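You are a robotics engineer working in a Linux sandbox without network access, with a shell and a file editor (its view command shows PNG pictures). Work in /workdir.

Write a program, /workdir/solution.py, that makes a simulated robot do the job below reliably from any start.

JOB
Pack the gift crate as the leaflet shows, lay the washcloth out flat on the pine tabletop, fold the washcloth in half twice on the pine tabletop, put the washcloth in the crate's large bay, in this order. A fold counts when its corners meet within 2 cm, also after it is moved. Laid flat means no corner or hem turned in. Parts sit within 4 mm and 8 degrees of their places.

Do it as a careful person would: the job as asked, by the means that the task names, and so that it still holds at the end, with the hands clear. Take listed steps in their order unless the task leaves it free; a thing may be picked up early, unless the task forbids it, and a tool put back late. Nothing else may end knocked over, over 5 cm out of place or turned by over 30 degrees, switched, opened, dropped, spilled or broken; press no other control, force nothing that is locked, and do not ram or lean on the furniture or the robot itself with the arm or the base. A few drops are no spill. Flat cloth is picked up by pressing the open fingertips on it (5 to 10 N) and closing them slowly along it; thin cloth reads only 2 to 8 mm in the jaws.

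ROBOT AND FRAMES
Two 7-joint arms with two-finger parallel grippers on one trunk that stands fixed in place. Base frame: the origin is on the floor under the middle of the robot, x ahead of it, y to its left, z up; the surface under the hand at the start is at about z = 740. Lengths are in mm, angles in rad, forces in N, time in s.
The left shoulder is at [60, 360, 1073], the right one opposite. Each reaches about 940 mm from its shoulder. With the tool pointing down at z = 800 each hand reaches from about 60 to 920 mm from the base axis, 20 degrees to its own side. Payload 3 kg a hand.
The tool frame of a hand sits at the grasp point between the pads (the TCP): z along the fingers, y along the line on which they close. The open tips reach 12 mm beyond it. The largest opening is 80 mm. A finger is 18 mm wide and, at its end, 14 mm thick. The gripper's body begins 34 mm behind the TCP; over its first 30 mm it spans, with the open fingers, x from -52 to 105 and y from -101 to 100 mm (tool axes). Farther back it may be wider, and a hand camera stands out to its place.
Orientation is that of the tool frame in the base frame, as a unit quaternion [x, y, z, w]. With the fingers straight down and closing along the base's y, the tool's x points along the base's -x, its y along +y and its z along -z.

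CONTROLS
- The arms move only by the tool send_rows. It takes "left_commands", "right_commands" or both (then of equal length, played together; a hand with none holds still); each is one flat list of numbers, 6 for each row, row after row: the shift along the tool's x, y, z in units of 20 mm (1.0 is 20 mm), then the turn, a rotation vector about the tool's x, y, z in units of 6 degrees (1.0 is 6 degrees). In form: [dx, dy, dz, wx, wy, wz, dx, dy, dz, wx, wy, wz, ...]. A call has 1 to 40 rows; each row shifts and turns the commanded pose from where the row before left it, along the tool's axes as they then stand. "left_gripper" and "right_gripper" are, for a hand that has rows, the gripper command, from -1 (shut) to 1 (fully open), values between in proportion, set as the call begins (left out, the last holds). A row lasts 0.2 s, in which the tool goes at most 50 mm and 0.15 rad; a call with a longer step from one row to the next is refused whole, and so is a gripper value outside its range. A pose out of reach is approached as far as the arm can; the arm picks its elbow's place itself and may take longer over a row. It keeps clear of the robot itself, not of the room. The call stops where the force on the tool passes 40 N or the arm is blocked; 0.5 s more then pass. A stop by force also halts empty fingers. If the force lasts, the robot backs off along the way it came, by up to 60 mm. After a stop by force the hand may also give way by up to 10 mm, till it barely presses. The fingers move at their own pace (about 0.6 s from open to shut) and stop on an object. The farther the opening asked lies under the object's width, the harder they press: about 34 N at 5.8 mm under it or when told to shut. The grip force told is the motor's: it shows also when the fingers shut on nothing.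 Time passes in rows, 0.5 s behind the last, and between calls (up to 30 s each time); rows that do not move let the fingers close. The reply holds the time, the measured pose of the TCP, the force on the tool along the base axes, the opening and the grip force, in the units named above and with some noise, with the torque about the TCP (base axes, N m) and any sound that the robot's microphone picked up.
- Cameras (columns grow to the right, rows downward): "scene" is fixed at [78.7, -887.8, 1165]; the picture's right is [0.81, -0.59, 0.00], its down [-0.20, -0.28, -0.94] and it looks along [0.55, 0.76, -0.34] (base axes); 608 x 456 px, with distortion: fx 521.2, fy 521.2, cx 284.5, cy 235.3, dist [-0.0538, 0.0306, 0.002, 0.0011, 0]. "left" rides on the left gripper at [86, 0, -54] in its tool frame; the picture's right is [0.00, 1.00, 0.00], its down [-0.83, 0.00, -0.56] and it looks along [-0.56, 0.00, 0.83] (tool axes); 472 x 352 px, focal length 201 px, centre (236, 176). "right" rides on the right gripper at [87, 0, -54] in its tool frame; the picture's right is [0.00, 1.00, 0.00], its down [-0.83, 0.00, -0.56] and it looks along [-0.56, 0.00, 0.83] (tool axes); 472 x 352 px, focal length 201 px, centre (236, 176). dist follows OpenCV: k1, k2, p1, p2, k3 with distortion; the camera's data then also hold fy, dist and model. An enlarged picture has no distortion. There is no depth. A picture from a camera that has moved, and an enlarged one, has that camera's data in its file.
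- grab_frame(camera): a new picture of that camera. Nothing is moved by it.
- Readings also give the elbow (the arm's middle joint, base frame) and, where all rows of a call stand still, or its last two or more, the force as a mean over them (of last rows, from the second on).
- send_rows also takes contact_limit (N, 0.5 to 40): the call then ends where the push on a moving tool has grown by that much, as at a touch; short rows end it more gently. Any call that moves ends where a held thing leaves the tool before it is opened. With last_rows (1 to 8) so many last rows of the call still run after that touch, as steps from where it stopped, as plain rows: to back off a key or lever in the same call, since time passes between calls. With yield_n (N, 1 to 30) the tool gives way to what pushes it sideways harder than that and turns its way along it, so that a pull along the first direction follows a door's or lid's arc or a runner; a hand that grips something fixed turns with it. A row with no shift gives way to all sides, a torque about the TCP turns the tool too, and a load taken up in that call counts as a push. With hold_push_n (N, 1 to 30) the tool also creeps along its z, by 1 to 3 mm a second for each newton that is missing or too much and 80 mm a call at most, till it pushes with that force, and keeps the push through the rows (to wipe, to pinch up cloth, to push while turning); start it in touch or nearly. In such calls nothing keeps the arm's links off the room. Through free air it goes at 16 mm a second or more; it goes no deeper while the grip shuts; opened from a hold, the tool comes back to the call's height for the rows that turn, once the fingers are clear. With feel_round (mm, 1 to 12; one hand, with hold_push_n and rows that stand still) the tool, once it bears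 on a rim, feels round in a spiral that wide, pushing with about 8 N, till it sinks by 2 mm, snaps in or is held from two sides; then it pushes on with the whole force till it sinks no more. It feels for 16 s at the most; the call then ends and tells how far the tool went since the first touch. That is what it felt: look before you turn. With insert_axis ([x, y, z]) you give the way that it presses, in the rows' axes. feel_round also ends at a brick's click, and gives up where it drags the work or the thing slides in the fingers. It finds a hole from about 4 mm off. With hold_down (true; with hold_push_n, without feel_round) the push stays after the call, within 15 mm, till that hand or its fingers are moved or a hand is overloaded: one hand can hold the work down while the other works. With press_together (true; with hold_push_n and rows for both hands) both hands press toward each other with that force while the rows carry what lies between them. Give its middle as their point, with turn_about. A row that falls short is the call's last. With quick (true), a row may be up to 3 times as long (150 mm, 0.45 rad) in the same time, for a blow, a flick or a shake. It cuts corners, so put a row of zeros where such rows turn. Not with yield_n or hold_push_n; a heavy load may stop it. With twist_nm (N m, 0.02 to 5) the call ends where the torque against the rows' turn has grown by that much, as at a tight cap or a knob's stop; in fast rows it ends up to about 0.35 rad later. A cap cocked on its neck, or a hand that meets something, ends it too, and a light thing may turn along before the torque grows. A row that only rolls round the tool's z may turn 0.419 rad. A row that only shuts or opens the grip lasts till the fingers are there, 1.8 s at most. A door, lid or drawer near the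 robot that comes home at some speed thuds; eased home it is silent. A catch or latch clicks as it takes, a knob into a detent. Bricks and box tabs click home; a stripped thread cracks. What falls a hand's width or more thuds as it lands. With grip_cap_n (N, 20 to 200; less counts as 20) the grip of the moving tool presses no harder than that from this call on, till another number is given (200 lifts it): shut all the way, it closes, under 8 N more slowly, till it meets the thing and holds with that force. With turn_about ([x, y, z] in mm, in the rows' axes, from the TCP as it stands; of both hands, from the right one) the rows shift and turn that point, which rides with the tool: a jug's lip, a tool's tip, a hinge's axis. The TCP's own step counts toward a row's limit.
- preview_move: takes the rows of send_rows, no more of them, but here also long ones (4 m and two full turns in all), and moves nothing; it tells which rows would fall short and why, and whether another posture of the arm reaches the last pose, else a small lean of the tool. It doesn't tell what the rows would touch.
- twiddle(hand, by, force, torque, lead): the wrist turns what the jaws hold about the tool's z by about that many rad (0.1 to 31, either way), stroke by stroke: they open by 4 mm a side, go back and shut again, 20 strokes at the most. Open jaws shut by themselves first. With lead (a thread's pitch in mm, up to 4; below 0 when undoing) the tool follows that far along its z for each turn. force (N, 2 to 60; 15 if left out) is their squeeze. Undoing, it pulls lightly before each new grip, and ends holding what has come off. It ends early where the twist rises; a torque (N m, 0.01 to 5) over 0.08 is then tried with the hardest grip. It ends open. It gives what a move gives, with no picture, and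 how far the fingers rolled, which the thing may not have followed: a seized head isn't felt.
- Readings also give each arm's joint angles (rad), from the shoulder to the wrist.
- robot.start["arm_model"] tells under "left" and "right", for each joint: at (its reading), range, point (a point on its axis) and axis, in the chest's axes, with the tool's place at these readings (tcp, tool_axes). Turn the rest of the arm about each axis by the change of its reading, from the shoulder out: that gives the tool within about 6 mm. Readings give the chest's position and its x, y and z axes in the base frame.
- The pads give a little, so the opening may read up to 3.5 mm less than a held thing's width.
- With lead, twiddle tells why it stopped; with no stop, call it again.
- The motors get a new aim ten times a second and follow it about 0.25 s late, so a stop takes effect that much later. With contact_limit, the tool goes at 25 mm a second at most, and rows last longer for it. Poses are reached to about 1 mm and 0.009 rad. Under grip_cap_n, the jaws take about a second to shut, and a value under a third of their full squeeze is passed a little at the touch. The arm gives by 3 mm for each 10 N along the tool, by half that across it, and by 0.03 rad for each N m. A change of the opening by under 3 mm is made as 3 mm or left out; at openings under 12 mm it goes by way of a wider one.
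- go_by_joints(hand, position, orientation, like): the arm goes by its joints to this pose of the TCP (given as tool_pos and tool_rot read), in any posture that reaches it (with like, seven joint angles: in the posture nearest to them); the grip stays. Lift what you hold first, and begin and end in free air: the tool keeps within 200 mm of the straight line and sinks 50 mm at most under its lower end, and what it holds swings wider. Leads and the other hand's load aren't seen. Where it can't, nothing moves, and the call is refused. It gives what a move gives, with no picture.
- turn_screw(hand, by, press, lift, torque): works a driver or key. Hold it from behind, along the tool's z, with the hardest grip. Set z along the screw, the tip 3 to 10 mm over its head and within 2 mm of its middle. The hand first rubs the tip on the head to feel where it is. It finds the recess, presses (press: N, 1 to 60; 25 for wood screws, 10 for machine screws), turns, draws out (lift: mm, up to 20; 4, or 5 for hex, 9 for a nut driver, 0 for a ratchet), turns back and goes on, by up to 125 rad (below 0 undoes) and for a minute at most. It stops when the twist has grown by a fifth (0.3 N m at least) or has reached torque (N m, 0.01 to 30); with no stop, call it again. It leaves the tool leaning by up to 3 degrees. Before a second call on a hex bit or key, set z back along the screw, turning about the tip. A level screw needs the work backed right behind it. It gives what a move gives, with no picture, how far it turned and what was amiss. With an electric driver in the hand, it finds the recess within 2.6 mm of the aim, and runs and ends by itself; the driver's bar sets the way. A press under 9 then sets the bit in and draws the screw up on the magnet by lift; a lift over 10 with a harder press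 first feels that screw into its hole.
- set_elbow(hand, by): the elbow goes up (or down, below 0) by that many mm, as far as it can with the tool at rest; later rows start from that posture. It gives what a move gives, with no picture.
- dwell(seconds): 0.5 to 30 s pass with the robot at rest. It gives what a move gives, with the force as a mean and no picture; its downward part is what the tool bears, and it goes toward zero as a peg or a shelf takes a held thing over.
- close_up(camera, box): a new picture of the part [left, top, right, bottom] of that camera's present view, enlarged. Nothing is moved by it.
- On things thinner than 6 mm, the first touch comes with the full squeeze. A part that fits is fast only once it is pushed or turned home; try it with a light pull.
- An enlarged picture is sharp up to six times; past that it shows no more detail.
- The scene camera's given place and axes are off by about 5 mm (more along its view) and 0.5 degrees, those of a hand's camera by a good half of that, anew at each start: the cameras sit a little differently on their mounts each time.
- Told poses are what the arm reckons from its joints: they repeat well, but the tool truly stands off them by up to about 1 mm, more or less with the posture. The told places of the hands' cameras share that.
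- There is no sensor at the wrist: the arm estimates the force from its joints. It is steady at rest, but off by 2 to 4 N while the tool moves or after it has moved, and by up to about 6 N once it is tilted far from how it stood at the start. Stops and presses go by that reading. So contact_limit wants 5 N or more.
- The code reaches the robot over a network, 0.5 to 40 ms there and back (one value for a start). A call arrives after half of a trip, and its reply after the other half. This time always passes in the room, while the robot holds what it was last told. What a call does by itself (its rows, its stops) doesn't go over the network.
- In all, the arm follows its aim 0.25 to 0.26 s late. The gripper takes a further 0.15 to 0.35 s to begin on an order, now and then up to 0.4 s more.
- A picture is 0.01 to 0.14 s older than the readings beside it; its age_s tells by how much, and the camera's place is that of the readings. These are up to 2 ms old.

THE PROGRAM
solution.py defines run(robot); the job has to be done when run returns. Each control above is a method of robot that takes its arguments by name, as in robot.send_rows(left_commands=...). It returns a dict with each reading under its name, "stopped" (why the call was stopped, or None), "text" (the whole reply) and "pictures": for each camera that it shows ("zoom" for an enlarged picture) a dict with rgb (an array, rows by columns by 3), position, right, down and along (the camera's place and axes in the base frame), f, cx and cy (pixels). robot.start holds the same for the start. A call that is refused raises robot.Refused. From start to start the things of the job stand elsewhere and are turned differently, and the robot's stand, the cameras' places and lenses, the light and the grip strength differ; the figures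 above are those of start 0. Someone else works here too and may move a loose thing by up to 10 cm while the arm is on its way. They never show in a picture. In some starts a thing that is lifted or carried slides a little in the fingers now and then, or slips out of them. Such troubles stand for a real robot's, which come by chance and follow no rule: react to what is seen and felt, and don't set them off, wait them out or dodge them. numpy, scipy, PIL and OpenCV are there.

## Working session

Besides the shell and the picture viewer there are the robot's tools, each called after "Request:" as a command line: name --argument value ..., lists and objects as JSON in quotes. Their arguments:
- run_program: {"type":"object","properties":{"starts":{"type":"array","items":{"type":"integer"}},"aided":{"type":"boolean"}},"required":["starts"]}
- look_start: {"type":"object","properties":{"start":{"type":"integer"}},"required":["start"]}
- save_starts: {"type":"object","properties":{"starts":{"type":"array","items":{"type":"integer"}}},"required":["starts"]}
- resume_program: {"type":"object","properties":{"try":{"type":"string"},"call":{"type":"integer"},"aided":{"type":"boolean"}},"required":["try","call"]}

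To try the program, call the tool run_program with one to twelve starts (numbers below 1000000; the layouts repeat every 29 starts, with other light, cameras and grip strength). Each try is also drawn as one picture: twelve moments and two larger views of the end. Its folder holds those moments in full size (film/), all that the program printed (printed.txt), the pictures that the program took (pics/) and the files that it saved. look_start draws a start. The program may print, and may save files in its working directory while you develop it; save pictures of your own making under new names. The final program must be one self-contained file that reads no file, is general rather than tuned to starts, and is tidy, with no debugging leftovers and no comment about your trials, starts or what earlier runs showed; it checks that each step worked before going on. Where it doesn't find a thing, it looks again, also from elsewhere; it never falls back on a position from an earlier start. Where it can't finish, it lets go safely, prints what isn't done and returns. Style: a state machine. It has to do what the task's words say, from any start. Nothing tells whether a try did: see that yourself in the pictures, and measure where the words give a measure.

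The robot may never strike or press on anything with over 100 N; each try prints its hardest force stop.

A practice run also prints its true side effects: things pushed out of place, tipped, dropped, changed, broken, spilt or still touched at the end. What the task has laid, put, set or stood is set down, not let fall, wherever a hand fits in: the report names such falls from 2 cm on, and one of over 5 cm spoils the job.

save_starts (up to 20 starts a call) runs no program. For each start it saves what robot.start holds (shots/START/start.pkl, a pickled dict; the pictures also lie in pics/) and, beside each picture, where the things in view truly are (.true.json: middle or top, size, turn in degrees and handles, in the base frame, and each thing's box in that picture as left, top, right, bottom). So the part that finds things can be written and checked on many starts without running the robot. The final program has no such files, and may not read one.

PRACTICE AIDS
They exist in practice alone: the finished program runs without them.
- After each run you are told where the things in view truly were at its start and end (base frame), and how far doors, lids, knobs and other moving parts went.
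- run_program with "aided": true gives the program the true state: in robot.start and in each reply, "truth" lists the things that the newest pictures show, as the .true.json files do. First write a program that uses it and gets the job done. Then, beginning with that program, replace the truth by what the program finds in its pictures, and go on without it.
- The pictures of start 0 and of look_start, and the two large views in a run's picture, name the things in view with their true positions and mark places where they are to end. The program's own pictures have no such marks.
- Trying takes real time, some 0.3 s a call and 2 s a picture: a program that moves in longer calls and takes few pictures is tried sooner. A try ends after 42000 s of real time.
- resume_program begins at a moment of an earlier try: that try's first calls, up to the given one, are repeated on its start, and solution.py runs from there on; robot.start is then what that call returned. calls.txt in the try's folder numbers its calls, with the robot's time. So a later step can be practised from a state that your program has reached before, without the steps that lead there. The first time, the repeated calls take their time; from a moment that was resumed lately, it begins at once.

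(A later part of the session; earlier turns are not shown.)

Request:
run_program --starts '[316,101,302,303,306,307,310,311]' --aided true

```text
start 316: the program ran to its end; ended at 268 s after 158 calls; force stops 0; side effects: none; picture: runs/041_start316/film.png
truly, at the start (base frame, mm): crate divider middle [693.0, -230.0, 771.0], turned -13.0 degrees; bubble bath bottle middle [626.0, -370.0, 782.0], turned -130.0 degrees; lip balm middle [653.0, -311.0, 769.0], turned -19.0 degrees; guest soap middle [742.0, -395.0, 760.0], turned -30.0 degrees; gift ball middle [536.0, -235.0, 765.0], turned 140.0 degrees; gift ball middle [832.0, -374.0, 765.0], turned -114.0 degrees; gift ball middle [730.0, -314.0, 765.0], turned 15.0 degrees; washcloth middle [724.0, 243.0, 759.0], its own corners [[770.0, 329.0, 743.0], [668.0, 266.0, 743.0], [742.0, 73.0, 743.0], [835.0, 242.0, 743.0]], 35% lying open; pine tabletop top [798.0, -10.0, 740.0], turned -90.0 degrees; crate's large bay top [642.0, -75.0, 745.0], turned -90.0 degrees; divider rest middle [693.0, -230.0, 749.0], turned -103.0 degrees; pine gift crate middle [706.0, -75.0, 760.0], turned -90.0 degrees
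truly, at the end (base frame, mm): crate divider middle [735.0, -79.0, 772.0], turned -90.0 degrees; bubble bath bottle middle [831.0, -15.0, 806.0], turned -146.0 degrees; lip balm middle [831.0, -63.0, 793.0], turned 56.0 degrees; guest soap middle [830.0, -132.0, 784.0], turned 90.0 degrees; gift ball middle [771.0, -17.0, 789.0], turned -9.0 degrees; gift ball middle [771.0, -80.0, 789.0], turned -114.0 degrees; gift ball middle [770.0, -143.0, 789.0], turned 15.0 degrees; washcloth middle [724.0, 243.0, 759.0], its own corners [[770.0, 329.0, 743.0], [668.0, 266.0, 743.0], [742.0, 73.0, 743.0], [835.0, 242.0, 743.0]], 35% lying open; crate's large bay top [639.0, -79.0, 745.0], turned -90.0 degrees
truly, parts that move: light switch rocker turns from -7 (shut) to 7 (open) degrees: 7 at the start, 7 to 7 on the way, 7 at the end
}
  #157 t266.7 R[14] [420.5,-560.7,1041.0] y20.1 l[0.3,0.2] F[0.0,0.2,0.2] g80.0 
  #158 t268.1 R[0] [420.6,-560.6,1041.5] y20.2 l[0.6,-0.0] F[-0.1,0.0,-0.1] g80.0 hand=right position=[420.5,-560.7,1041.0] like=[-0.956,-0.379,0.45,2.548,0.0,0.967,-0.826] orientation=[-0.175,0.985,0.001,0.003]
Not done: pack the crate, lay the washcloth flat, fold it once, fold it twice, put it in the bay
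CPU 19

start 101: the program ran to its end; ended at 295 s after 167 calls; force stops 0; side effects: none; picture: runs/041_start101/film.png
truly, at the start (base frame, mm): crate divider middle [693.0, -186.0, 771.0], turned 0.0 degrees; bubble bath bottle middle [716.0, -275.0, 782.0], turned 66.0 degrees; lip balm middle [571.0, -158.0, 769.0], turned 84.0 degrees; guest soap middle [849.0, -340.0, 760.0], turned 101.0 degrees; gift ball middle [638.0, -289.0, 765.0], turned -86.0 degrees; gift ball middle [827.0, -249.0, 765.0], turned 129.0 degrees; gift ball middle [559.0, -255.0, 765.0], turned -77.0 degrees; washcloth middle [726.0, 301.0, 759.0], its own corners [[738.0, 395.0, 743.0], [663.0, 314.0, 743.0], [757.0, 129.0, 743.0], [835.0, 338.0, 744.0]], 38% lying open; pine tabletop top [798.0, 40.0, 740.0], turned -90.0 degrees; crate's large bay top [642.0, -25.0, 745.0], turned -90.0 degrees
truly, at the end (base frame, mm): crate divider middle [737.0, -29.0, 772.0], turned 90.0 degrees; bubble bath bottle middle [833.0, 37.0, 806.0], turned 170.0 degrees; lip balm middle [832.0, -13.0, 793.0], turned -171.0 degrees; guest soap middle [833.0, -82.0, 784.0], turned 90.0 degrees; gift ball middle [774.0, 34.0, 789.0], turned -87.0 degrees; gift ball middle [773.0, -29.0, 789.0], turned 128.0 degrees; gift ball middle [772.0, -92.0, 789.0], turned -92.0 degrees; washcloth middle [726.0, 301.0, 759.0], its own corners [[738.0, 395.0, 743.0], [663.0, 314.0, 743.0], [757.0, 129.0, 743.0], [835.0, 338.0, 744.0]], 38% lying open; crate's large bay top [640.0, -29.0, 745.0], turned -90.0 degrees
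'right'}
  #164 t291.6 R[9] [791.6,-32.1,934.7] y24.1 l[7.4,3.3] F[0.8,-0.1,0.5] g80.0 
  #165 close_up {'camera': 'right', 'box': [120, 0, 373, 199]}
  #166 close_up {'camera': 'right', 'box': [120, 0, 373, 199]}
  #167 t295.5 R[15] [420.6,-560.0,1039.7] y20.1 l[0.5,0.1] F[1.9,0.8,0.6] g80.0 
Not done: pack the crate, lay the washcloth flat, fold it once, fold it twice, put it in the bay
CPU 22

start 302: the program ran to its end; ended at 263 s after 155 calls; force stops 0; side effects: none; picture: runs/041_start302/film.png
truly, at the start (base frame, mm): crate divider middle [568.0, -225.0, 771.0], turned -1.0 degrees; bubble bath bottle middle [624.0, -306.0, 782.0], turned 64.0 degrees; lip balm middle [700.0, -259.0, 769.0], turned 155.0 degrees; guest soap middle [643.0, -392.0, 760.0], turned -131.0 degrees; gift ball middle [394.0, -367.0, 765.0], turned -89.0 degrees; gift ball middle [505.0, -313.0, 765.0], turned -57.0 degrees; gift ball middle [410.0, -291.0, 765.0], turned -54.0 degrees; washcloth middle [515.0, 276.0, 759.0], its own corners [[533.0, 366.0, 743.0], [453.0, 290.0, 743.0], [540.0, 103.0, 743.0], [623.0, 308.0, 745.0]], 36% lying open; pine tabletop top [648.0, -10.0, 740.0], turned -90.0 degrees; crate's large bay top [492.0, -75.0, 745.0], turned -90.0 degrees; divider rest middle [568.0, -225.0, 749.0], turned -91.0 degrees; pine gift crate middle [556.0, -75.0, 760.0], turned -90.0 degrees; leaflet middle [832.0, -200.0, 873.0], turned -90.0 degrees
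truly, at the end (base frame, mm): crate divider middle [587.0, -80.0, 772.0], turned -90.0 degrees; bubble bath bottle middle [683.0, -15.0, 806.0], turned 67.0 degrees; lip balm middle [685.0, -65.0, 793.0], turned 154.0 degrees; guest soap middle [682.0, -132.0, 784.0], turned -90.0 degrees; gift ball middle [623.0, -17.0, 789.0], turned -45.0 degrees; gift ball middle [622.0, -81.0, 789.0], turned 167.0 degrees; gift ball middle [623.0, -144.0, 789.0], turned -159.0 degrees; washcloth middle [515.0, 276.0, 759.0], its own corners [[533.0, 366.0, 743.0], [453.0, 290.0, 743.0], [540.0, 103.0, 743.0], [623.0, 308.0, 745.0]], 36% lying open; pine tabletop top [648.0, -10.0, 740.0], turned -90.0 degrees; crate's large bay top [491.0, -80.0, 745.0], turned -90.0 degrees

  #154 t262.0 R[12] [419.6,-560.5,1040.6] y20.0 l[-0.2,0.3] F[0.9,1.6,-0.1] g80.0 
  #155 t263.4 R[0] [419.6,-560.6,1040.6] y19.9 l[-0.2,0.1] F[0.0,1.5,0.8] g80.0 hand=right position=[419.6,-560.5,1040.6] like=[-0.958,-0.377,0.45,2.546,0.0,0.974,-0.827] orientation=[-0.174,0.985,0.003,-0.001]
Not done: pack the crate, lay the washcloth flat, fold it once, fold it twice, put it in the bay
CPU 20

start 303: the program ran to its end; ended at 343 s after 215 calls; force stops 0; side effects: gift green on the floor; picture: runs/041_start303/film.png
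truly, at the start (base frame, mm): crate divider middle [709.0, -217.0, 771.0], turned 1.0 degrees; bubble bath bottle middle [548.0, -234.0, 782.0], turned 6.0 degrees; lip balm middle [466.0, -395.0, 769.0], turned -38.0 degrees; guest soap middle [538.0, -307.0, 760.0], turned -90.0 degrees; gift ball middle [523.0, -393.0, 765.0], turned -84.0 degrees; gift ball middle [758.0, -309.0, 765.0], turned 123.0 degrees; gift ball middle [475.0, -242.0, 765.0], turned -166.0 degrees; washcloth middle [716.0, 263.0, 760.0], its own corners [[741.0, 346.0, 743.0], [657.0, 281.0, 744.0], [731.0, 89.0, 743.0], [823.0, 279.0, 743.0]], 36% lying open; pine tabletop top [748.0, -10.0, 740.0], turned -90.0 degrees; crate's large bay top [592.0, -75.0, 745.0], turned -90.0 degrees; divider rest middle [709.0, -217.0, 749.0], turned -89.0 degrees
truly, at the end (base frame, mm): crate divider middle [686.0, -80.0, 772.0], turned 90.0 degrees; bubble bath bottle middle [783.0, -16.0, 806.0], turned 35.0 degrees; lip balm middle [783.0, -66.0, 793.0], turned -158.0 degrees; guest soap middle [783.0, -133.0, 784.0], turned 90.0 degrees; gift ball middle [523.0, -393.0, 765.0], turned -84.0 degrees; gift ball middle [721.0, -81.0, 789.0], turned 122.0 degrees; gift ball middle [245.0, -208.0, 22.0], turned 145.0 degrees; washcloth middle [716.0, 263.0, 760.0], its own corners [[741.0, 346.0, 743.0], [657.0, 281.0, 744.0], [731.0, 89.0, 743.0], [823.0, 279.0, 743.0]], 36% lying open; pine tabletop top [748.0, -10.0, 740.0], turned -90.0 degrees; crate's large bay top [590.0, -81.0, 745.0], turned -90.0 degrees
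truly, parts that move: light switch rocker turns from -7 (shut) to 7 (open) degrees: 7 at the start, 7 to 7 on the way, 7 at the end
6 L[7] [449.8,380.5,1060.3] y-0.2 l[-13.8,-0.1] F[0.5,-0.1,-0.2] g79.9 
  #215 t342.8 L[0] [449.4,380.7,1060.5] y-0.2 l[-13.7,-0.1] F[-1.7,-0.3,-1.8] g79.9 hand=left position=[449.8,380.5,1060.3] like=[-0.3629999999999998,0.646,0.45,2.375,0.0,1.429,0.389] orientation=[0.002,0.993,-0.001,-0.12]
Not done: pack the crate, lay the washcloth flat, fold it once, fold it twice, put it in the bay
CPU 32

start 306: the program ran to its end; ended at 288 s after 171 calls; force stops 0; side effects: none; picture: runs/041_start306/film.png
truly, at the start (base frame, mm): crate divider middle [623.0, -223.0, 771.0], turned 1.0 degrees; bubble bath bottle middle [657.0, -386.0, 782.0], turned -54.0 degrees; lip balm middle [713.0, -326.0, 769.0], turned -30.0 degrees; guest soap middle [631.0, -312.0, 760.0], turned -115.0 degrees; gift ball middle [450.0, -240.0, 765.0], turned 12.0 degrees; gift ball middle [543.0, -363.0, 765.0], turned 12.0 degrees; gift ball middle [462.0, -327.0, 765.0], turned 21.0 degrees; washcloth middle [574.0, 224.0, 759.0], its own corners [[586.0, 319.0, 743.0], [512.0, 237.0, 743.0], [606.0, 49.0, 743.0], [682.0, 254.0, 746.0]], 37% lying open; pine tabletop top [698.0, -10.0, 740.0], turned -90.0 degrees; crate's large bay top [542.0, -75.0, 745.0], turned -90.0 degrees; divider rest middle [623.0, -223.0, 749.0], turned -89.0 degrees; pine gift crate middle [606.0, -75.0, 760.0], turned -90.0 degrees; leaflet middle [882.0, -200.0, 873.0], turned -90.0 degrees
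truly, at the end (base frame, mm): crate divider middle [637.0, -79.0, 772.0], turned 90.0 degrees; bubble bath bottle middle [735.0, -13.0, 806.0], turned -54.0 degrees; lip balm middle [735.0, -63.0, 793.0], turned -30.0 degrees; guest soap middle [733.0, -131.0, 784.0], turned 89.0 degrees; gift ball middle [675.0, -16.0, 789.0], turned -138.0 degrees; gift ball middle [672.0, -80.0, 789.0], turned -93.0 degrees; gift ball middle [673.0, -143.0, 789.0], turned 22.0 degrees; washcloth middle [574.0, 224.0, 759.0], its own corners [[586.0, 319.0, 743.0], [512.0, 237.0, 743.0], [606.0, 49.0, 743.0], [682.0, 254.0, 746.0]], 37% lying open; pine tabletop top [698.0, -10.0, 740.0], turned -90.0 degrees; crate's large bay top [541.0, -79.0, 745.0], turned -90.0 degrees
truly, parts that move: light switch rocker turns from -7 (shut) to 7 (open) degrees: 7 at the start, 7 to 7 on the way, 7 at the end
 R[13] [421.6,-559.6,1038.6] y20.1 l[0.0,-0.1] F[-0.6,-0.2,-0.1] g79.9 
  #171 t287.9 R[0] [421.4,-559.2,1038.6] y20.2 l[0.5,-0.1] F[-0.5,0.4,0.1] g79.9 hand=right position=[421.6,-559.6,1038.6] like=[-0.9510000000000001,-0.374,0.45,2.548,0.0,0.962,-0.808] orientation=[-0.175,0.985,-0.001,0.0]
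Not done: pack the crate, lay the washcloth flat, fold it once, fold it twice, put it in the bay
CPU 20

start 307: the program ran to its end; ended at 309 s after 178 calls; force stops 0; side effects: none; picture: runs/041_start307/film.png
truly, at the start (base frame, mm): crate divider middle [648.0, -135.0, 771.0], turned 0.0 degrees; bubble bath bottle middle [492.0, -120.0, 782.0], turned 166.0 degrees; lip balm middle [469.0, -240.0, 769.0], turned -8.0 degrees; guest soap middle [775.0, -225.0, 760.0], turned -158.0 degrees; gift ball middle [534.0, -292.0, 765.0], turned -165.0 degrees; gift ball middle [688.0, -262.0, 765.0], turned 90.0 degrees; gift ball middle [579.0, -207.0, 765.0], turned -136.0 degrees; washcloth middle [667.0, 382.0, 758.0], its own corners [[654.0, 479.0, 743.0], [603.0, 389.0, 743.0], [716.0, 218.0, 743.0], [765.0, 442.0, 745.0]], 37% lying open; pine tabletop top [748.0, 90.0, 740.0], turned -90.0 degrees; crate's large bay top [591.0, 25.0, 745.0], turned -90.0 degrees; divider rest middle [648.0, -135.0, 749.0], turned -90.0 degrees; pine gift crate middle [656.0, 25.0, 760.0], turned -90.0 degrees; leaflet middle [932.0, -100.0, 873.0], turned -90.0 degrees
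truly, at the end (base frame, mm): crate divider middle [688.0, 28.0, 772.0], turned -90.0 degrees; bubble bath bottle middle [786.0, 94.0, 806.0], turned -180.0 degrees; lip balm middle [785.0, 44.0, 793.0], turned 81.0 degrees; guest soap middle [786.0, -24.0, 784.0], turned -90.0 degrees; gift ball middle [726.0, 91.0, 789.0], turned -29.0 degrees; gift ball middle [724.0, 28.0, 789.0], turned 90.0 degrees; gift ball middle [725.0, -35.0, 789.0], turned -107.0 degrees; washcloth middle [667.0, 382.0, 758.0], its own corners [[654.0, 479.0, 743.0], [603.0, 389.0, 743.0], [716.0, 218.0, 743.0], [765.0, 442.0, 745.0]], 37% lying open; pine tabletop top [748.0, 90.0, 740.0], turned -90.0 degrees; crate's large bay top [592.0, 28.0, 745.0], turned -90.0 degrees
truly, parts that move: light switch rocker turns from -7 (shut) to 7 (open) degrees: 7 at the start, 7 to 7 on the way, 7 at the end
right'}
  #175 t304.5 R[9] [747.9,26.5,935.1] y29.4 l[5.3,2.8] F[1.0,3.4,-0.4] g80.0 
  #176 close_up {'camera': 'right', 'box': [111, 0, 376, 202]}
  #177 close_up {'camera': 'right', 'box': [111, 0, 376, 202]}
  #178 t309.1 R[15] [419.2,-558.7,1039.8] y19.8 l[0.1,0.0] F[-0.6,1.6,-2.5] g80.0 
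Not done: pack the crate, lay the washcloth flat, fold it once, fold it twice, put it in the bay
CPU 27

start 310: the program ran to its end; ended at 339 s after 141 calls; force stops 0; side effects: none; picture: runs/041_start310/film.png
truly, at the start (base frame, mm): crate divider middle [663.0, -287.0, 771.0], turned -6.0 degrees; bubble bath bottle middle [560.0, -464.0, 782.0], turned -176.0 degrees; lip balm middle [799.0, -423.0, 769.0], turned -144.0 degrees; guest soap middle [756.0, -442.0, 760.0], turned 94.0 degrees; gift ball middle [496.0, -437.0, 765.0], turned -81.0 degrees; gift ball middle [693.0, -361.0, 765.0], turned 157.0 degrees; gift ball middle [592.0, -367.0, 765.0], turned -123.0 degrees; washcloth middle [627.0, 188.0, 759.0], its own corners [[599.0, 282.0, 743.0], [563.0, 175.0, 743.0], [728.0, 41.0, 743.0], [714.0, 265.0, 744.0]], 38% lying open; pine tabletop top [748.0, -60.0, 740.0], turned -90.0 degrees; crate's large bay top [592.0, -125.0, 745.0], turned -90.0 degrees; pine gift crate middle [656.0, -125.0, 760.0], turned -90.0 degrees; divider rest middle [663.0, -287.0, 749.0], turned -96.0 degrees
truly, at the end (base frame, mm): crate divider middle [688.0, -107.0, 790.0], turned -89.0 degrees; bubble bath bottle middle [560.0, -464.0, 782.0], turned -176.0 degrees; lip balm middle [799.0, -423.0, 769.0], turned -144.0 degrees; guest soap middle [756.0, -442.0, 760.0], turned 94.0 degrees; gift ball middle [496.0, -437.0, 765.0], turned -81.0 degrees; gift ball middle [693.0, -361.0, 765.0], turned 157.0 degrees; gift ball middle [592.0, -367.0, 765.0], turned -123.0 degrees; washcloth middle [627.0, 188.0, 759.0], its own corners [[599.0, 282.0, 743.0], [563.0, 175.0, 743.0], [728.0, 41.0, 743.0], [714.0, 265.0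, 744.0]], 38% lying open; pine tabletop top [748.0, -60.0, 740.0], turned -90.0 degrees; crate's large bay top [592.0, -125.0, 745.0], turned -90.0 degrees
truly, parts that move: light switch rocker turns from -7 (shut) to 7 (open) degrees: 7 at the start, 7 to 7 on the way, 7 at the end
  meas green ball [ 591.1 -367.4    0.     0. ] [ 591.4 -366.5    0.     0. ] 0.75
  meas pink ball [ 493.1 -437.4    0.     0. ] [ 496.1 -436.2    0.     0. ] 0.72
find_parts: the divider is nowhere to be seen
  #141 t339.0 R[9] [420.5,-560.4,1039.8] y19.9 l[-0.1,0.3] F[-0.8,-2.1,3.0] g80.0 
Not done: pack the crate, lay the washcloth flat, fold it once, fold it twice, put it in the bay
CPU 159

start 311: the program ran to its end; ended at 1452 s after 619 calls; force stops 0; side effects: none; picture: runs/041_start311/film.png
truly, at the start (base frame, mm): crate divider middle [698.0, -173.0, 771.0], turned 3.0 degrees; bubble bath bottle middle [743.0, -251.0, 782.0], turned 89.0 degrees; lip balm middle [683.0, -350.0, 769.0], turned 87.0 degrees; guest soap middle [750.0, -326.0, 760.0], turned -20.0 degrees; gift ball middle [586.0, -357.0, 765.0], turned 97.0 degrees; gift ball middle [542.0, -185.0, 765.0], turned -24.0 degrees; gift ball middle [643.0, -276.0, 765.0], turned 36.0 degrees; washcloth middle [645.0, 293.0, 761.0], its own corners [[677.0, 384.0, 743.0], [592.0, 316.0, 743.0], [641.0, 119.0, 747.0], [760.0, 308.0, 744.0]], 33% lying open; pine tabletop top [798.0, 40.0, 740.0], turned -90.0 degrees; crate's large bay top [642.0, -25.0, 745.0], turned -90.0 degrees; divider rest middle [698.0, -173.0, 749.0], turned -87.0 degrees; pine gift crate middle [706.0, -25.0, 760.0], turned -90.0 degrees
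truly, at the end (base frame, mm): crate divider middle [739.0, -30.0, 772.0], turned 90.0 degrees; bubble bath bottle middle [743.0, -251.0, 782.0], turned 89.0 degrees; lip balm middle [613.0, 10.0, 775.0], turned 87.0 degrees; guest soap middle [726.0, -333.0, 752.0], turned 180.0 degrees; gift ball middle [586.0, -357.0, 765.0], turned 97.0 degrees; gift ball middle [542.0, -185.0, 765.0], turned -24.0 degrees; gift ball middle [643.0, -276.0, 765.0], turned 36.0 degrees; washcloth middle [645.0, 293.0, 761.0], its own corners [[677.0, 384.0, 743.0], [592.0, 316.0, 743.0], [641.0, 119.0, 747.0], [760.0, 308.0, 744.0]], 33% lying open; crate's large bay top [643.0, -30.0, 745.0], turned -90.0 degrees
truly, parts that move: light switch rocker turns from -7 (shut) to 7 (open) degrees: 7 at the start, 7 to 7 on the way, 7 at the end
t soap [726, -333, 752] y180 t90
DEPTH soap -0.4
  #617 t1447.6 R[1] [725.6,-346.3,762.5] y89.8 l[-0.1,-0.1] F[0.8,2.5,3.7] g71.5 
  #618 t1448.8 R[3] [724.5,-346.4,795.3] y89.8 l[0.1,-0.1] F[0.3,2.0,2.5] g71.5 
  #619 t1451.5 R[10] [421.8,-561.5,1040.6] y20.3 l[0.1,0.2] F[1.4,2.5,3.0] g71.5 
Not done: pack the crate, lay the washcloth flat, fold it once, fold it twice, put it in the bay
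CPU 456
```

```bash
cd /workdir; cat dev/lg.sh; for s in 303 310 311; do echo "== $s"; grep -nE "^[a-z_]+: |^PLAN|^EXAM" runs/041_start$s/printed.txt | cut -c1-170 | head -42; done
```

```text
#!/bin/bash
# lg.sh RUN START from to [w] : calls from..to
awk -v a=$3 -v b=$4 '/^  #[0-9]+ /{n=substr($1,2)+0} n>=a && n<=b' runs/$1_start$2/printed.txt | grep -vE 'close_up|grab_frame' | sed 's/STOP stopped in row \([0-9]*\) ([a-z ]*): the force on the tool changed.*/TOUCH/; s/contact_limit=//; s/  */ /g; s/crate divider/div/; s/pine gift //' | cut -c1-${5:-130}
== 303
50:PLAN divider Divider right 0.0 5.0 1 -> 90 0 True [687.9 -74.3  90.    5.5]
83:PLAN soap Soap right 0.0 24.0 90 -> 0 0 False [591.2 -80.7  -0.1   5. ]
100:PLAN soap Soap right 0.0 56.0 90 -> 0 0 True [ 783.6 -133.1   89.9   24. ]
133:PLAN lip balm Balm right 10.0 19.4 135 -> 15 10 True [782.8 -66.7  -0.2  24. ]
157:PLAN bottle Bottle right -10.0 34.0 120 -> 150 -10 True [782.6 -16.6  -0.2  24. ]
180:PLAN blue ball Ball right 10.0 48.0 15 -> 14 10 True [722.9 -82.1  -0.6  24. ]
211:PLAN green ball Ball right -20.0 48.0 -75 -> -45 -20 True [ 722.5 -144.8   -0.3   24. ]
222:carry: the right hand was stopped on its way: stopped in row 4 (right hand): the held thing left the tool; the commanded pose is now the measured one
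248:find_parts: the green ball is nowhere to be seen
272:find_parts: the green ball is nowhere to be seen
295:find_parts: the green ball is nowhere to be seen
318:find_parts: the green ball is nowhere to be seen
== 310
60:PLAN divider Divider right 0.0 5.0 167 -> 90 0 True [ 688.7 -124.1   90.1    5.5]
81:insert: the divider has jammed
119:find_parts: the divider is nowhere to be seen
154:find_parts: the divider is nowhere to be seen
189:find_parts: the divider is nowhere to be seen
224:find_parts: the divider is nowhere to be seen
== 311
50:PLAN divider Divider right 10.0 5.0 3 -> 90 10 True [738.2 -25.4  90.    5.5]
82:PLAN soap Soap right 0.0 56.0 70 -> 90 0 False [642.6 -29.1   0.2   5. ]
93:set_down: the right hand was stopped on its way: stopped in row 5 (right hand): the held thing left the tool; the commanded pose is now the measured one
122:EXAM soap 90.0 [ 728.  -318.8   99.8    0. ]
123:PLAN lip balm Balm right 0.0 19.4 30 -> 30 0 False [613.5   9.6   0.1   5. ]
140:PLAN soap Toppled right -10 56.0 -80 -> 90 -10 False [ 724.9 -332.7  270.1    0. ]
181:EXAM soap 90.0 [ 726.4 -332.4   89.3    0. ]
182:PLAN soap Toppled right 0 56.0 89 -> 180 0 False [ 554.9 -272.7  180.1    0. ]
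222:EXAM soap 90.0 [ 557.7 -272.9   -0.3    0. ]
223:PLAN soap Toppled right 0 56.0 180 -> 90 0 False [ 724.9 -332.7  270.1    0. ]
264:EXAM soap 90.0 [ 726.8 -331.2   91.1    0. ]
265:PLAN soap Toppled right 0 56.0 91 -> 180 0 False [ 554.9 -272.7  180.1    0. ]
305:EXAM soap 90.0 [ 557.8 -272.    -0.6    0. ]
306:PLAN soap Toppled right 0 56.0 179 -> 90 0 False [ 724.9 -332.7  270.1    0. ]
321:set_down: the soap is not firmly in the jaws
354:EXAM soap 90.0 [ 725.6 -334.    96.9    0. ]
355:PLAN soap Toppled right 0 56.0 97 -> 180 0 False [ 554.9 -272.7  180.1    0. ]
395:EXAM soap 90.0 [ 557.6 -272.9   -0.4    0. ]
396:PLAN soap Toppled right 0 56.0 180 -> 90 0 False [ 724.9 -332.7  270.1    0. ]
436:EXAM soap 90.0 [ 726.  -336.    90.3    0. ]
437:PLAN soap Toppled right 0 56.0 90 -> 180 0 False [ 554.9 -272.7  180.1    0. ]
477:EXAM soap 90.0 [ 557.  -272.3   -0.4    0. ]
478:PLAN soap Toppled right 0 56.0 180 -> 90 0 False [ 724.9 -332.7  270.1    0. ]
518:EXAM soap 90.0 [ 726.  -333.    90.5    0. ]
519:PLAN soap Toppled right 0 56.0 91 -> 180 0 False [ 554.9 -272.7  180.1    0. ]
531:set_down: the right hand was stopped on its way: stopped in row 5 (right hand): the held thing left the tool; the commanded pose is now the measured one
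564:EXAM soap 90.0 [ 709.4 -340.7   86.1    0. ]
565:PLAN soap Toppled right 0 56.0 86 -> 180 0 False [ 554.9 -272.7  180.1    0. ]
603:EXAM soap 90.0 [ 557.1 -272.2   -0.6    0. ]
604:PLAN soap Toppled right 0 56.0 179 -> 90 0 False [ 724.9 -332.7  270.1    0. ]
643:EXAM soap 90.0 [ 726.3 -335.1   90.1    0. ]
644:PLAN soap Toppled right 0 56.0 90 -> 180 0 False [ 554.9 -272.7  180.1    0. ]
684:EXAM soap 90.0 [ 556.5 -272.6   -0.8    0. ]
685:PLAN soap Toppled right 0 56.0 179 -> 90 0 False [ 724.9 -332.7  270.1    0. ]
725:EXAM soap 90.0 [ 726.3 -333.5   90.2    0. ]
726:PLAN soap Toppled right 0 56.0 90 -> 180 0 False [ 554.9 -272.7  180.1    0. ]
764:EXAM soap 90.0 [ 557.9 -272.4   -0.3    0. ]
765:PLAN soap Toppled right 0 56.0 180 -> 90 0 False [ 724.9 -332.7  270.1    0. ]
805:EXAM soap 90.0 [ 726.1 -331.7   90.3    0. ]
806:PLAN soap Toppled right 0 56.0 90 -> 180 0 False [ 554.9 -272.7  180.1    0. ]
845:EXAM soap 90.0 [ 557.3 -272.8    0.     0. ]
846:PLAN soap Toppled right 0 56.0 180 -> 90 0 False [ 724.9 -332.7  270.1    0. ]
```

```bash
cd /workdir && cat src/d_plan.py; sed -n 200,366p src/c_things.py
```

```text
# ---------------------------------------------------------------- planning grips and ways

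def grip_pose(part, spot, yaw, pitch):
    along = part.grip_along * abs(heading(yaw - spot[2])[0])
    return Pose(placed((along, 0, part.grip_height), spot), yaw, heading(yaw) * pitch)


Grip = collections.namedtuple("Grip", "cost pose gap")


def grips_at(hand, part, spot, bodies, plays=(16.0, 7.0), pitches=None, grips=None):
    """The grips that fit at a spot, by pitch and width. The jaws open wider by the first play that fits."""
    bodies = [body for body in bodies if body.distance(at(spot, 30.0)) < 240.0]
    found = {}
    for pitch, (turn, width, cost) in itertools.product(pitches or part.pitches, grips or part.grips):
        for yaw in allowed_yaws(hand, spot, spot[2] + turn, margin=max(14.0, abs(pitch) - 30)):
            pose = grip_pose(part, spot, yaw, pitch)
            spare = min(reach_left(hand, pose), reach_left(hand, pose.shifted(UP * 90)))
            for play in plays if spare >= 0 else ():
                skin = Gripper.skin(width + play, play)
                room = np.min(clearance(pose.place(skin), bodies) / np.where(skin[:, 2] > -34, 1.0, 2.5))
                if room > 0.5:
                    risk = 30 * np.exp(-room / 2.5) + 6 * np.exp(-spare / 8) + 1.5 * (plays[0] - play)
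                    total = cost + risk + abs(pitch) / 10
                    found.setdefault((pitch, width), []).append(Grip(total, pose, width + play))
                    break
    return found


class Transfer:
    """How one hand takes a part and how it leaves it; the last transfer of a part brings it to its seat."""
    SEAT_PLAY = 5.0
    HAND_COSTS = {"right": 0.0, "left": 6.0}

    def __init__(self, hand, part, goal, kind, take, leave, final=False):
        self.hand, self.part, self.start, self.goal, self.final = hand, part, part.spot, goal, final
        self.pitch, self.width = kind
        self.take, self.take_gap, self.leave, self.leave_gap = take.pose, take.gap, leave.pose, leave.gap
        self.cost = self.HAND_COSTS[hand] + take.cost + leave.cost + abs(self.take.yaw - self.leave.yaw) / 90

    @classmethod
    def level(cls, part, spots, bodies, final=False):
        """The ways of bringing a part to one of the spots as it stands or lies."""
        snug = {"plays": [cls.SEAT_PLAY]} if final else {}
        for hand in HANDS:
            takes = grips_at(hand, part, part.spot, bodies)
            for spot in spots if takes else ():
                leaves = grips_at(hand, part, spot, bodies, pitches={pitch for pitch, _ in takes}, **snug)
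                for kind in takes.keys() & leaves.keys():
                    for take, leave in itertools.product(takes[kind], leaves[kind]):
                        turn = leave.pose.yaw - take.pose.yaw
                        if part is part.upright or abs(wrap(turn - spot[2] + part.spot[2])) < 1:
                            yield cls(hand, part, spot, kind, take, leave, final)

    @classmethod
    def righting(cls, toppled, start, spots, bodies, tilt=0.0):
        """The ways of leaving a toppled part at this tilt on one of the spots, by a turn about the jaws' line."""
        part = toppled.upright
        for hand, (turn, width, _) in itertools.product(HANDS, toppled.grips[:2]):
            sense, round_about = (-1 if turn else 1), [(yaw, width, 0.0) for yaw in range(0, 360, 20)]
            takes = grips_at(hand, toppled, start, bodies, grips=[(turn, width, 0.0)])
            turns = [(kind, pitch, short) for kind in takes for pitch in range(-85, 50, 5)
                     if -3 < (short := toppled.tilt - tilt - sense * (pitch - kind[0])) < (3 if tilt else part.steady)]
            for spot in spots if turns else ():
                leaves = grips_at(hand, part, spot, bodies, pitches={pitch for _, pitch, _ in turns}, grips=round_about)
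                for kind, pitch, short in turns:
                    for take, leave in itertools.product(takes[kind], leaves.get((pitch, width), ())):
                        yield cls(hand, toppled, spot, kind, take,
                                  leave._replace(cost=leave.cost + 8 * abs(short) / part.steady))


class Hold:
    """How a part sits in a hand: its own frame in the tool's."""

    def __init__(self, rot, pos):
        self.rot, self.pos = rot, pos

    @classmethod
    def of(cls, spot, pose):
        return cls(pose.rot.T @ about_z(spot[2]), pose.rot.T @ (at(spot, spot[3]) - pose.pos))

    def in_tool(self, points):
        return np.asarray(points, float) @ self.rot.T + self.pos

    def pose_for(self, spot, yaw_near):
        """The tool pose that stands the part upright at the spot."""
        rot = about_z(spot[2]) @ self.rot.T
        return Pose.from_matrix(at(spot, spot[3]) - rot @ self.pos, rot, yaw_near)


def route(start, goal, skin, bodies, room=14.0):
    """Waypoints that go up, across at the lowest height that leaves room, and down."""
    ends = [start.pos[2] - TABLE_Z, goal.pos[2] - TABLE_Z]
    count = int(np.linalg.norm(goal.pos - start.pos) / 12 + abs(goal.yaw - start.yaw) / 7) + 2
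    for height in np.arange(min(ends), max(max(ends), 300.0) + 20.0, 20.0):
        a, b = start.raised_to(max(height, ends[0])), goal.raised_to(max(height, ends[1]))
        if all(clearance(a.toward(b, share).place(skin), bodies).min() > room for share in np.linspace(0, 1, count)):
            break
    return [a] * bool(height > ends[0]) + [b] * bool(height > ends[1]) + [goal]
class Ball(RoundPart):
    radius, height, grip_height, lying_grip, steady = 24.0, 51.0, 31.5, 28.0, 16.0
    DOME, BAND = 23.0, 4.0      # the radius of its halves and half the width of the band between them

    def __init__(self, colour, seat):
        super().__init__(colour + " ball", seat)
        self.colour = colour
        self.swatches = [(colour, np.r_[12 * heading(turn), 28]) for turn in range(0, 360, 90)]

    def pattern(self):
        return (25.5, self.colour, disc(0, 21, 1.0)), (25.5, self.colour, disc(28, 36, -0.8))

    def solids(self, spot):
        return [Solid(spot, (0, 0), self.half, self.height, self.radius, self.DOME)]

    def outline(self, eye):
        middle = UP * self.height / 2
        far = np.linalg.norm(eye - middle)
        circle = ring((0, 0), self.radius * np.sqrt(1 - (self.radius / far) ** 2), self.radius ** 2 / far, 36)
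        return middle + circle @ axes_round(eye - middle)

    def band_axis(self, views, middle):
        """The near edge of the band round its middle shows as a dark line."""
        turns = [Rotation.from_euler("yz", (tilt, yaw), degrees=True).as_matrix() for tilt in range(0, 91, 3)
                 for yaw in np.linspace(0, 360, 1 + int(120 * np.sin(np.radians(tilt))), endpoint=False)]
        circles = np.einsum("nij,kj->nki", turns, ring((0, 0), self.radius - 0.5, 0.0, 60)[:, 0])
        axes, scores = np.array(turns)[..., 2], 0.0
        for view in views:
            back, far = unit(view.pos - middle), np.linalg.norm(view.pos - middle)
            seams = circles + (axes * np.sign(axes @ back)[:, None])[:, None] * self.BAND
            dark = view.sample(middle + seams, dark_lines(view, view.f / far))
            scores = scores + np.sum(dark * (seams @ back > 0.5 * self.radius), 1)
        return axes[np.argmax(scores)]

    def body(self, axis):
        """Points all over it, from the band's middle; the flat foot lies opposite the axis."""
        profile = [(self.DOME * np.cos(angle), self.DOME * np.sin(angle) + self.BAND * np.sign(angle))
                   for angle in np.radians(np.linspace(-60.5, 89, 18))]
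        return np.vstack([ring((0, 0), radius, height, 40)[:, 0] for radius, height in profile]) @ axes_round(axis)

    def fit_body(self, views, middle, axis):
        """The band's middle and the share of the outline that fits."""
        sights = [(view, tones(view), silhouette(self.body(axis), view.pos - middle, 0.0)) for view in views]
        return fit_outline(sights, lambda trial, _, own: own + trial, middle, (5.0, 3.0, 1.6), 8.0)


class Soap(Part):
    half, radius, height, grip_height, lying_grip = (28.0, 12.0), 30.0, 40.0, 34.0, 22.0
    grips = (0, 24.0, 0.0), (180, 24.0, 0.0), (90, 56.0, 4.0), (270, 56.0, 4.0)
    yaws = tuple(range(0, 180, 10))
    swatches = ("pale", (-21, 0, 38)), ("pale", (21, 0, 38))
    sure_score, steady = 0.55, 11.0
    BAND, EDGE = 12.0, 3.0

    def pattern(self):
        return ((40, "pale", patch((26, 10), 0, (-99, 0), 1.85)), (40, "pale", patch((10, 10), 0, (-99, 0), -1.3)),
                (40, "pale", patch(self.half, 0, (2, 8), -0.7)))

    def lying_pattern(self):
        return ((24, "pale", patch((18, 26), 0, (-99, 0), 1.85)), (24, "pale", patch((18, 10), 0, (-99, 0), -1.3)),
                (24, "pale", patch((20, 28), 0, (2, 8), -0.7)))

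    def solids(self, spot):
        return [Solid(spot, (0, 0), self.half, self.height, self.EDGE)]

    def outline(self, eye):
        core = np.vstack([rectangle((0, 0), np.subtract(self.half, self.EDGE), height)
                          for height in (self.EDGE, self.height - self.EDGE)])
        lines = [silhouette(core, eye, self.EDGE)]
        face = np.sign(eye[1]) * self.half[1]
        for x in (-self.BAND, self.BAND):
            if eye[2] > self.height + 0.3 * abs(eye[1]):
                lines.append(strokes([(x, -10, self.height), (x, 10, self.height)], 2.5))
            if abs(eye[1]) > 0.3 * eye[2]:
                lines.append(strokes([(x, face, 3), (x, face, self.height - 3)]))
        return np.vstack(lines)


class Divider(Part):
    half, radius, height, grip_height = (97.0, 2.5), 97.0, 52.0, 46.0
    grips = (0, 5.0, 0.0), (180, 5.0, 0.0)
    yaws = tuple(range(-90, 90, 3))
    pitches = 0.0, -10.0, 10.0, -20.0
    sure_score = 0.3
    REST = 5.0          # how high its rest holds it
    SHOULDER = 35.0
    PROFILE = (97, 0), (97, SHOULDER), (38, SHOULDER), (26, 52), (-26, 52), (-38, SHOULDER), (-97, SHOULDER), (-97, 0)

    def pattern(self):
        return ((12, "brown", patch((96, 2), 0, (-99, 0), 0.3)), (27, "brown", patch((96, 2), 0, (-99, 0), 0.5)),
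                (47, "brown", patch((30, 2), 0, (-99, 0), 0.2)), (16, "brown", patch((85, 12), 0, (15, 23), -0.7)))

    def solids(self, spot):
        return [Solid(spot, (0, 0), (half, 2.5), top) for half, top in ((97, self.SHOULDER), (36, 44), (30, 52))]

    def rest(self):
        """The plate with a pair of posts at each end that it stands on."""
        spot = np.r_[self.spot[:3], 0.0]
        return [Solid(spot, (0, 0), (70, 20), self.REST)] + [Solid(spot, (x, 0), (8, 14), 19.0) for x in (-57, 57)]

    def outline(self, eye):
        """From the side its near face shows; from above, both edges of the near shoulder and of the tab."""
        def face(y, profile):
            return strokes([(x, y, z) for x, z in profile], trim=1.5)

        if abs(eye[1]) > 0.1 * eye[2]:
            return face(2.5 * np.sign(eye[1]), self.PROFILE)
        profile = np.array(self.PROFILE) * [np.sign(eye[0]), 1]
        return np.vstack([face(y, level) for y in (-2.5, 2.5) for level in (profile[1:3], profile[3:5])])


class Toppled(Part):
    """A part that has fallen over. Its frame stands under its middle, with x toward the part's top."""
    yaws = tuple(range(0, 360, 10))
    pitches = tuple(range(-60, 35, 5))

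    def __init__(self, part, tilt=90.0):
        self.upright, self.name, self.tilt, self.sure_score = part, part.name, tilt, 0.9 * part.sure_score
        self.half, self.height = (part.height / 2, part.half[0]), 2 * part.half[1]
        self.radius, self.foot = np.hypot(*self.half), np.array([-self.half[0], 0.0, self.height / 2])
        self.grips = [(turn, 2 * part.half[0], 0.0) for turn in (0, 180)]
        self.grips += [(turn, part.height, 6.0) for turn in (90, 270) if part.height < 64]
        self.grip_along, self.grip_height = part.grip_height - self.half[0], part.lying_grip

    @property
    def spot(self):
        return self.upright.spot

    @spot.setter
    def spot(self, spot):
        self.upright.spot = spot

    def pattern(self):
        return self.upright.lying_pattern()

    def solids(self, spot):
        return [Solid(spot, (0, 0), self.half, self.height)]

    def outline(self, eye):
        return np.roll(self.upright.outline(np.roll(eye - self.foot, -1)), 1, -1) + self.foot


class ToppledBall(Toppled):
    yaws = (0.0,)

    def __init__(self, ball, tilt):
        super().__init__(ball, tilt)
        self.grip_along = 0.0
        self.grips += [(turn, 49.0, 8.0) for turn in range(0, 360, 30) if turn % 90]

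    def solids(self, spot):
        return self.upright.solids(spot)

    def outline(self, eye):
        up, ahead = heading(self.tilt)
        return silhouette(self.upright.body((ahead, 0.0, up)) + UP * Ball.DOME, eye, 0.0)


def silhouette(corners, eye, rounding):
    """The outline of a convex body with rounded edges, from the corners of its core."""
    seen = (corners - eye) @ axes_round(eye - corners.mean(0)).T
    flat = seen[:, :2] / -seen[:, 2:]
    line = strokes(corners[cv2.convexHull(flat.astype(np.float32), returnPoints=False)[:, 0]], closed=True)
    outward = np.cross(line[:, 1] - line[:, 0], eye - line[:, 0])
    return line + rounding * (outward / np.linalg.norm(outward, axis=1, keepdims=True))[:, None]
```

```bash
cd /workdir && sed -n 208,226p runs/041_start303/printed.txt | cut -c1-200; echo; sed -n 58,100p runs/041_start310/printed.txt | cut -c1-220
```

```text
  #122 t216.0 R[8] [758.6,-78.7,933.5] y21.9 l[-0.1,0.1] F[0.5,1.6,0.2] g79.9 
  #123 close_up {'camera': 'right', 'box': [117, 0, 372, 206]}
  #124 close_up {'camera': 'right', 'box': [117, 0, 372, 206]}
PLAN green ball Ball right -20.0 48.0 -75 -> -45 -20 True [ 722.5 -144.8   -0.3   24. ]
  #125 t220.7 R[15] [474.1,-242.7,823.0] y-75.2 l[-4.9,19.1] F[-1.3,-0.2,0.6] g64.0 
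  #126 close_up {'camera': 'right', 'box': [157, 135, 322, 295]}
  meas green ball [ 473.9 -242.7    0.     0. ] [ 474.9 -242.9    0.     0. ] 0.75
  shows green ball 1.0
  #127 t223.5 R[11] [475.4,-242.4,771.7] y-75.0 l[-5.2,19.4] F[-0.7,0.1,1.0] g64.0 contact_limit=9
  #128 t225.4 R[1] [475.4,-242.5,771.7] y-75.0 l[-5.2,19.4] F[-0.8,-0.1,1.1] g47.2 grip_cap_n=30
  #129 t226.5 R[3] [475.6,-243.1,793.4] y-75.0 l[-5.3,19.4] F[-0.2,1.0,-1.1] g47.2 
        ~ gift ball [475, -242, 787] y-166 t0
  #130 t228.1 R[13] [505.9,-231.1,853.0] y-71.4 l[-6.4,18.7] F[-0.6,1.6,0.2] g41.9  STOP stopped in row 4 (right hand): the held thing left the tool; the commanded pose is now the measured one TXT hea
        ~ gift ball [291, -270, 29] y-19 t141
carry: the right hand was stopped on its way: stopped in row 4 (right hand): the held thing left the tool; the commanded pose is now the measured one
  #131 t229.3 R[1] [506.0,-230.7,853.7] y-71.4 l[-6.4,18.7] F[-1.8,1.6,0.5] g53.1 
        ~ gift ball [245, -208, 22] y145 t114
  #132 t230.6 R[4] [505.7,-230.9,904.8] y-71.4 l[-6.4,18.7] F[-0.4,1.1,0.3] g53.1 
  #133 t233.4 R[11] [620.1,-120.0,1080.0] y0.3 l[0.0,-0.1] F[-0.4,0.5,0.3] g79.9 

  #46 t73.8 L[4] [607.1,97.6,1029.5] y-25.6 l[-13.4,6.6] F[0.7,-0.4,-0.1] g80.0 
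  #47 close_up {'camera': 'left', 'box': [95, 0, 374, 287]}
PLAN divider Divider right 0.0 5.0 167 -> 90 0 True [ 688.7 -124.1   90.1    5.5]
  #48 t78.0 L[8] [449.9,380.8,1060.5] y0.0 l[-13.9,-0.2] F[0.2,0.1,0.8] g80.0 
  #49 t83.3 R[19] [684.0,-279.1,829.0] y167.1 l[-0.1,0.1] F[-0.4,-0.9,1.6] g20.6 
  #50 close_up {'camera': 'right', 'box': [154, 0, 298, 317]}
  meas divider [ 683.7 -279.5  -12.7    5. ] [ 682.7 -284.9  -10.     5. ] 0.35
  shows divider 1.0
  #51 t85.7 R[9] [683.4,-284.9,792.2] y169.8 l[-0.1,0.1] F[-0.9,-1.0,2.1] g20.6 contact_limit=9
        ~ leaflet [922, -60, 531] y-90 t0
  #52 t87.2 R[1] [683.4,-285.0,792.2] y169.8 l[-0.1,0.1] F[-0.9,-1.1,2.1] g4.2 grip_cap_n=30
        ~ crate divider [663, -281, 771] y-10 t0
        ~ divider rest [663, -280, 749] y-100 t0
  #53 t88.4 R[3] [683.2,-284.4,815.1] y169.8 l[-0.1,0.1] F[-0.5,0.5,1.9] g4.2 
        ~ crate divider [663, -280, 794] y-10 t0
  #54 t91.9 R[14] [688.2,-124.4,843.6] y90.2 l[0.2,-0.2] F[-0.8,-1.0,1.4] g4.2 
        ~ crate divider [688, -104, 822] y-90 t0
  #55 close_up {'camera': 'right', 'box': [0, 0, 273, 281]}
  crate [ 655.3 -124.7   -0.3    0. ] 0.94
  #56 t92.9 R[1] [687.7,-127.2,844.5] y89.4 l[0.2,5.0] F[-0.3,-2.2,0.7] g4.2 
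        ~ crate divider [688, -104, 825] y-90 t5
  #57 t99.5 R[40] [686.4,-128.5,826.3] y89.1 l[0.3,4.9] F[-1.6,1.0,2.7] g0.0 contact_limit=14 STOP stopped in row 32 (right hand): the held thing left the tool; the commanded pose is now the measured one TXT stopped in r
        ~ crate divider [688, -107, 790] y-89 t11
insert: the divider has jammed
  #58 t100.4 R[1] [686.5,-128.4,826.3] y89.1 l[0.2,4.9] F[-1.6,1.0,2.7] g13.0 
  #59 t101.8 R[4] [686.2,-128.8,871.8] y89.1 l[0.3,4.9] F[-0.7,-0.7,3.6] g13.0 
  #60 t104.8 R[12] [620.8,-119.4,1080.1] y-0.1 l[-0.0,-0.1] F[0.0,-0.6,0.5] g80.0 
  #61 grab_frame {'camera': 'right'}
  #62 grab_frame {'camera': 'left'}
  #63 t108.9 R[6] [760.4,-119.7,932.9] y18.9 l[-0.2,0.1] F[0.3,-0.4,2.4] g80.0 
  #64 close_up {'camera': 'right', 'box': [115, 0, 372, 210]}
  #65 close_up {'camera': 'right', 'box': [115, 0, 372, 210]}
  crate [ 655.7 -124.7    0.     0. ] 1.0
  #66 t110.5 R[4] [719.9,-115.2,1031.9] y20.4 l[-10.1,-3.9] F[-0.3,-0.2,1.1] g80.0 
  #67 close_up {'camera': 'right', 'box': [121, 0, 443, 237]}
  #68 t112.0 R[4] [606.2,-105.4,1029.7] y24.7 l[-13.7,-6.4] F[1.1,-2.1,2.0] g80.0 
  #69 close_up {'camera': 'right', 'box': [95, 0, 372, 293]}
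  meas divider [ 677.7 -264.7   -9.     5. ] [ 675.2 -264.9  -10.8    5. ] 0.1
  meas lip balm [ 803.7 -314.7    0.     0. ] [ 800.2 -313.1   -0.     0. ] 0.06
  meas lip balm [803.7 -72.7   0.   35. ] [802.5 -77.    0.   35. ] 0.19
  meas lip balm [ 833.7 -324.7   90.     0. ] [ 828.6 -325.5   90.1    0. ] 0.22
  #70 t127.2 R[11] [421.3,-558.8,1040.6] y20.1 l[-0.2,-0.0] F[-0.2,-1.4,2.1] g80.0 
  #71 t129.9 R[0] [421.3,-559.1,1040.9] y20.1 l[0.0,0.0] F[-0.6,-1.0,3.0] g80.0 hand=right position=[421.3,-558.8,1040.6] like=[-0.935,-0.414,0.45,2.543,0.0,0.988,-0.686] orientation=[-0.175,0.985,0.0,-0.002]
```

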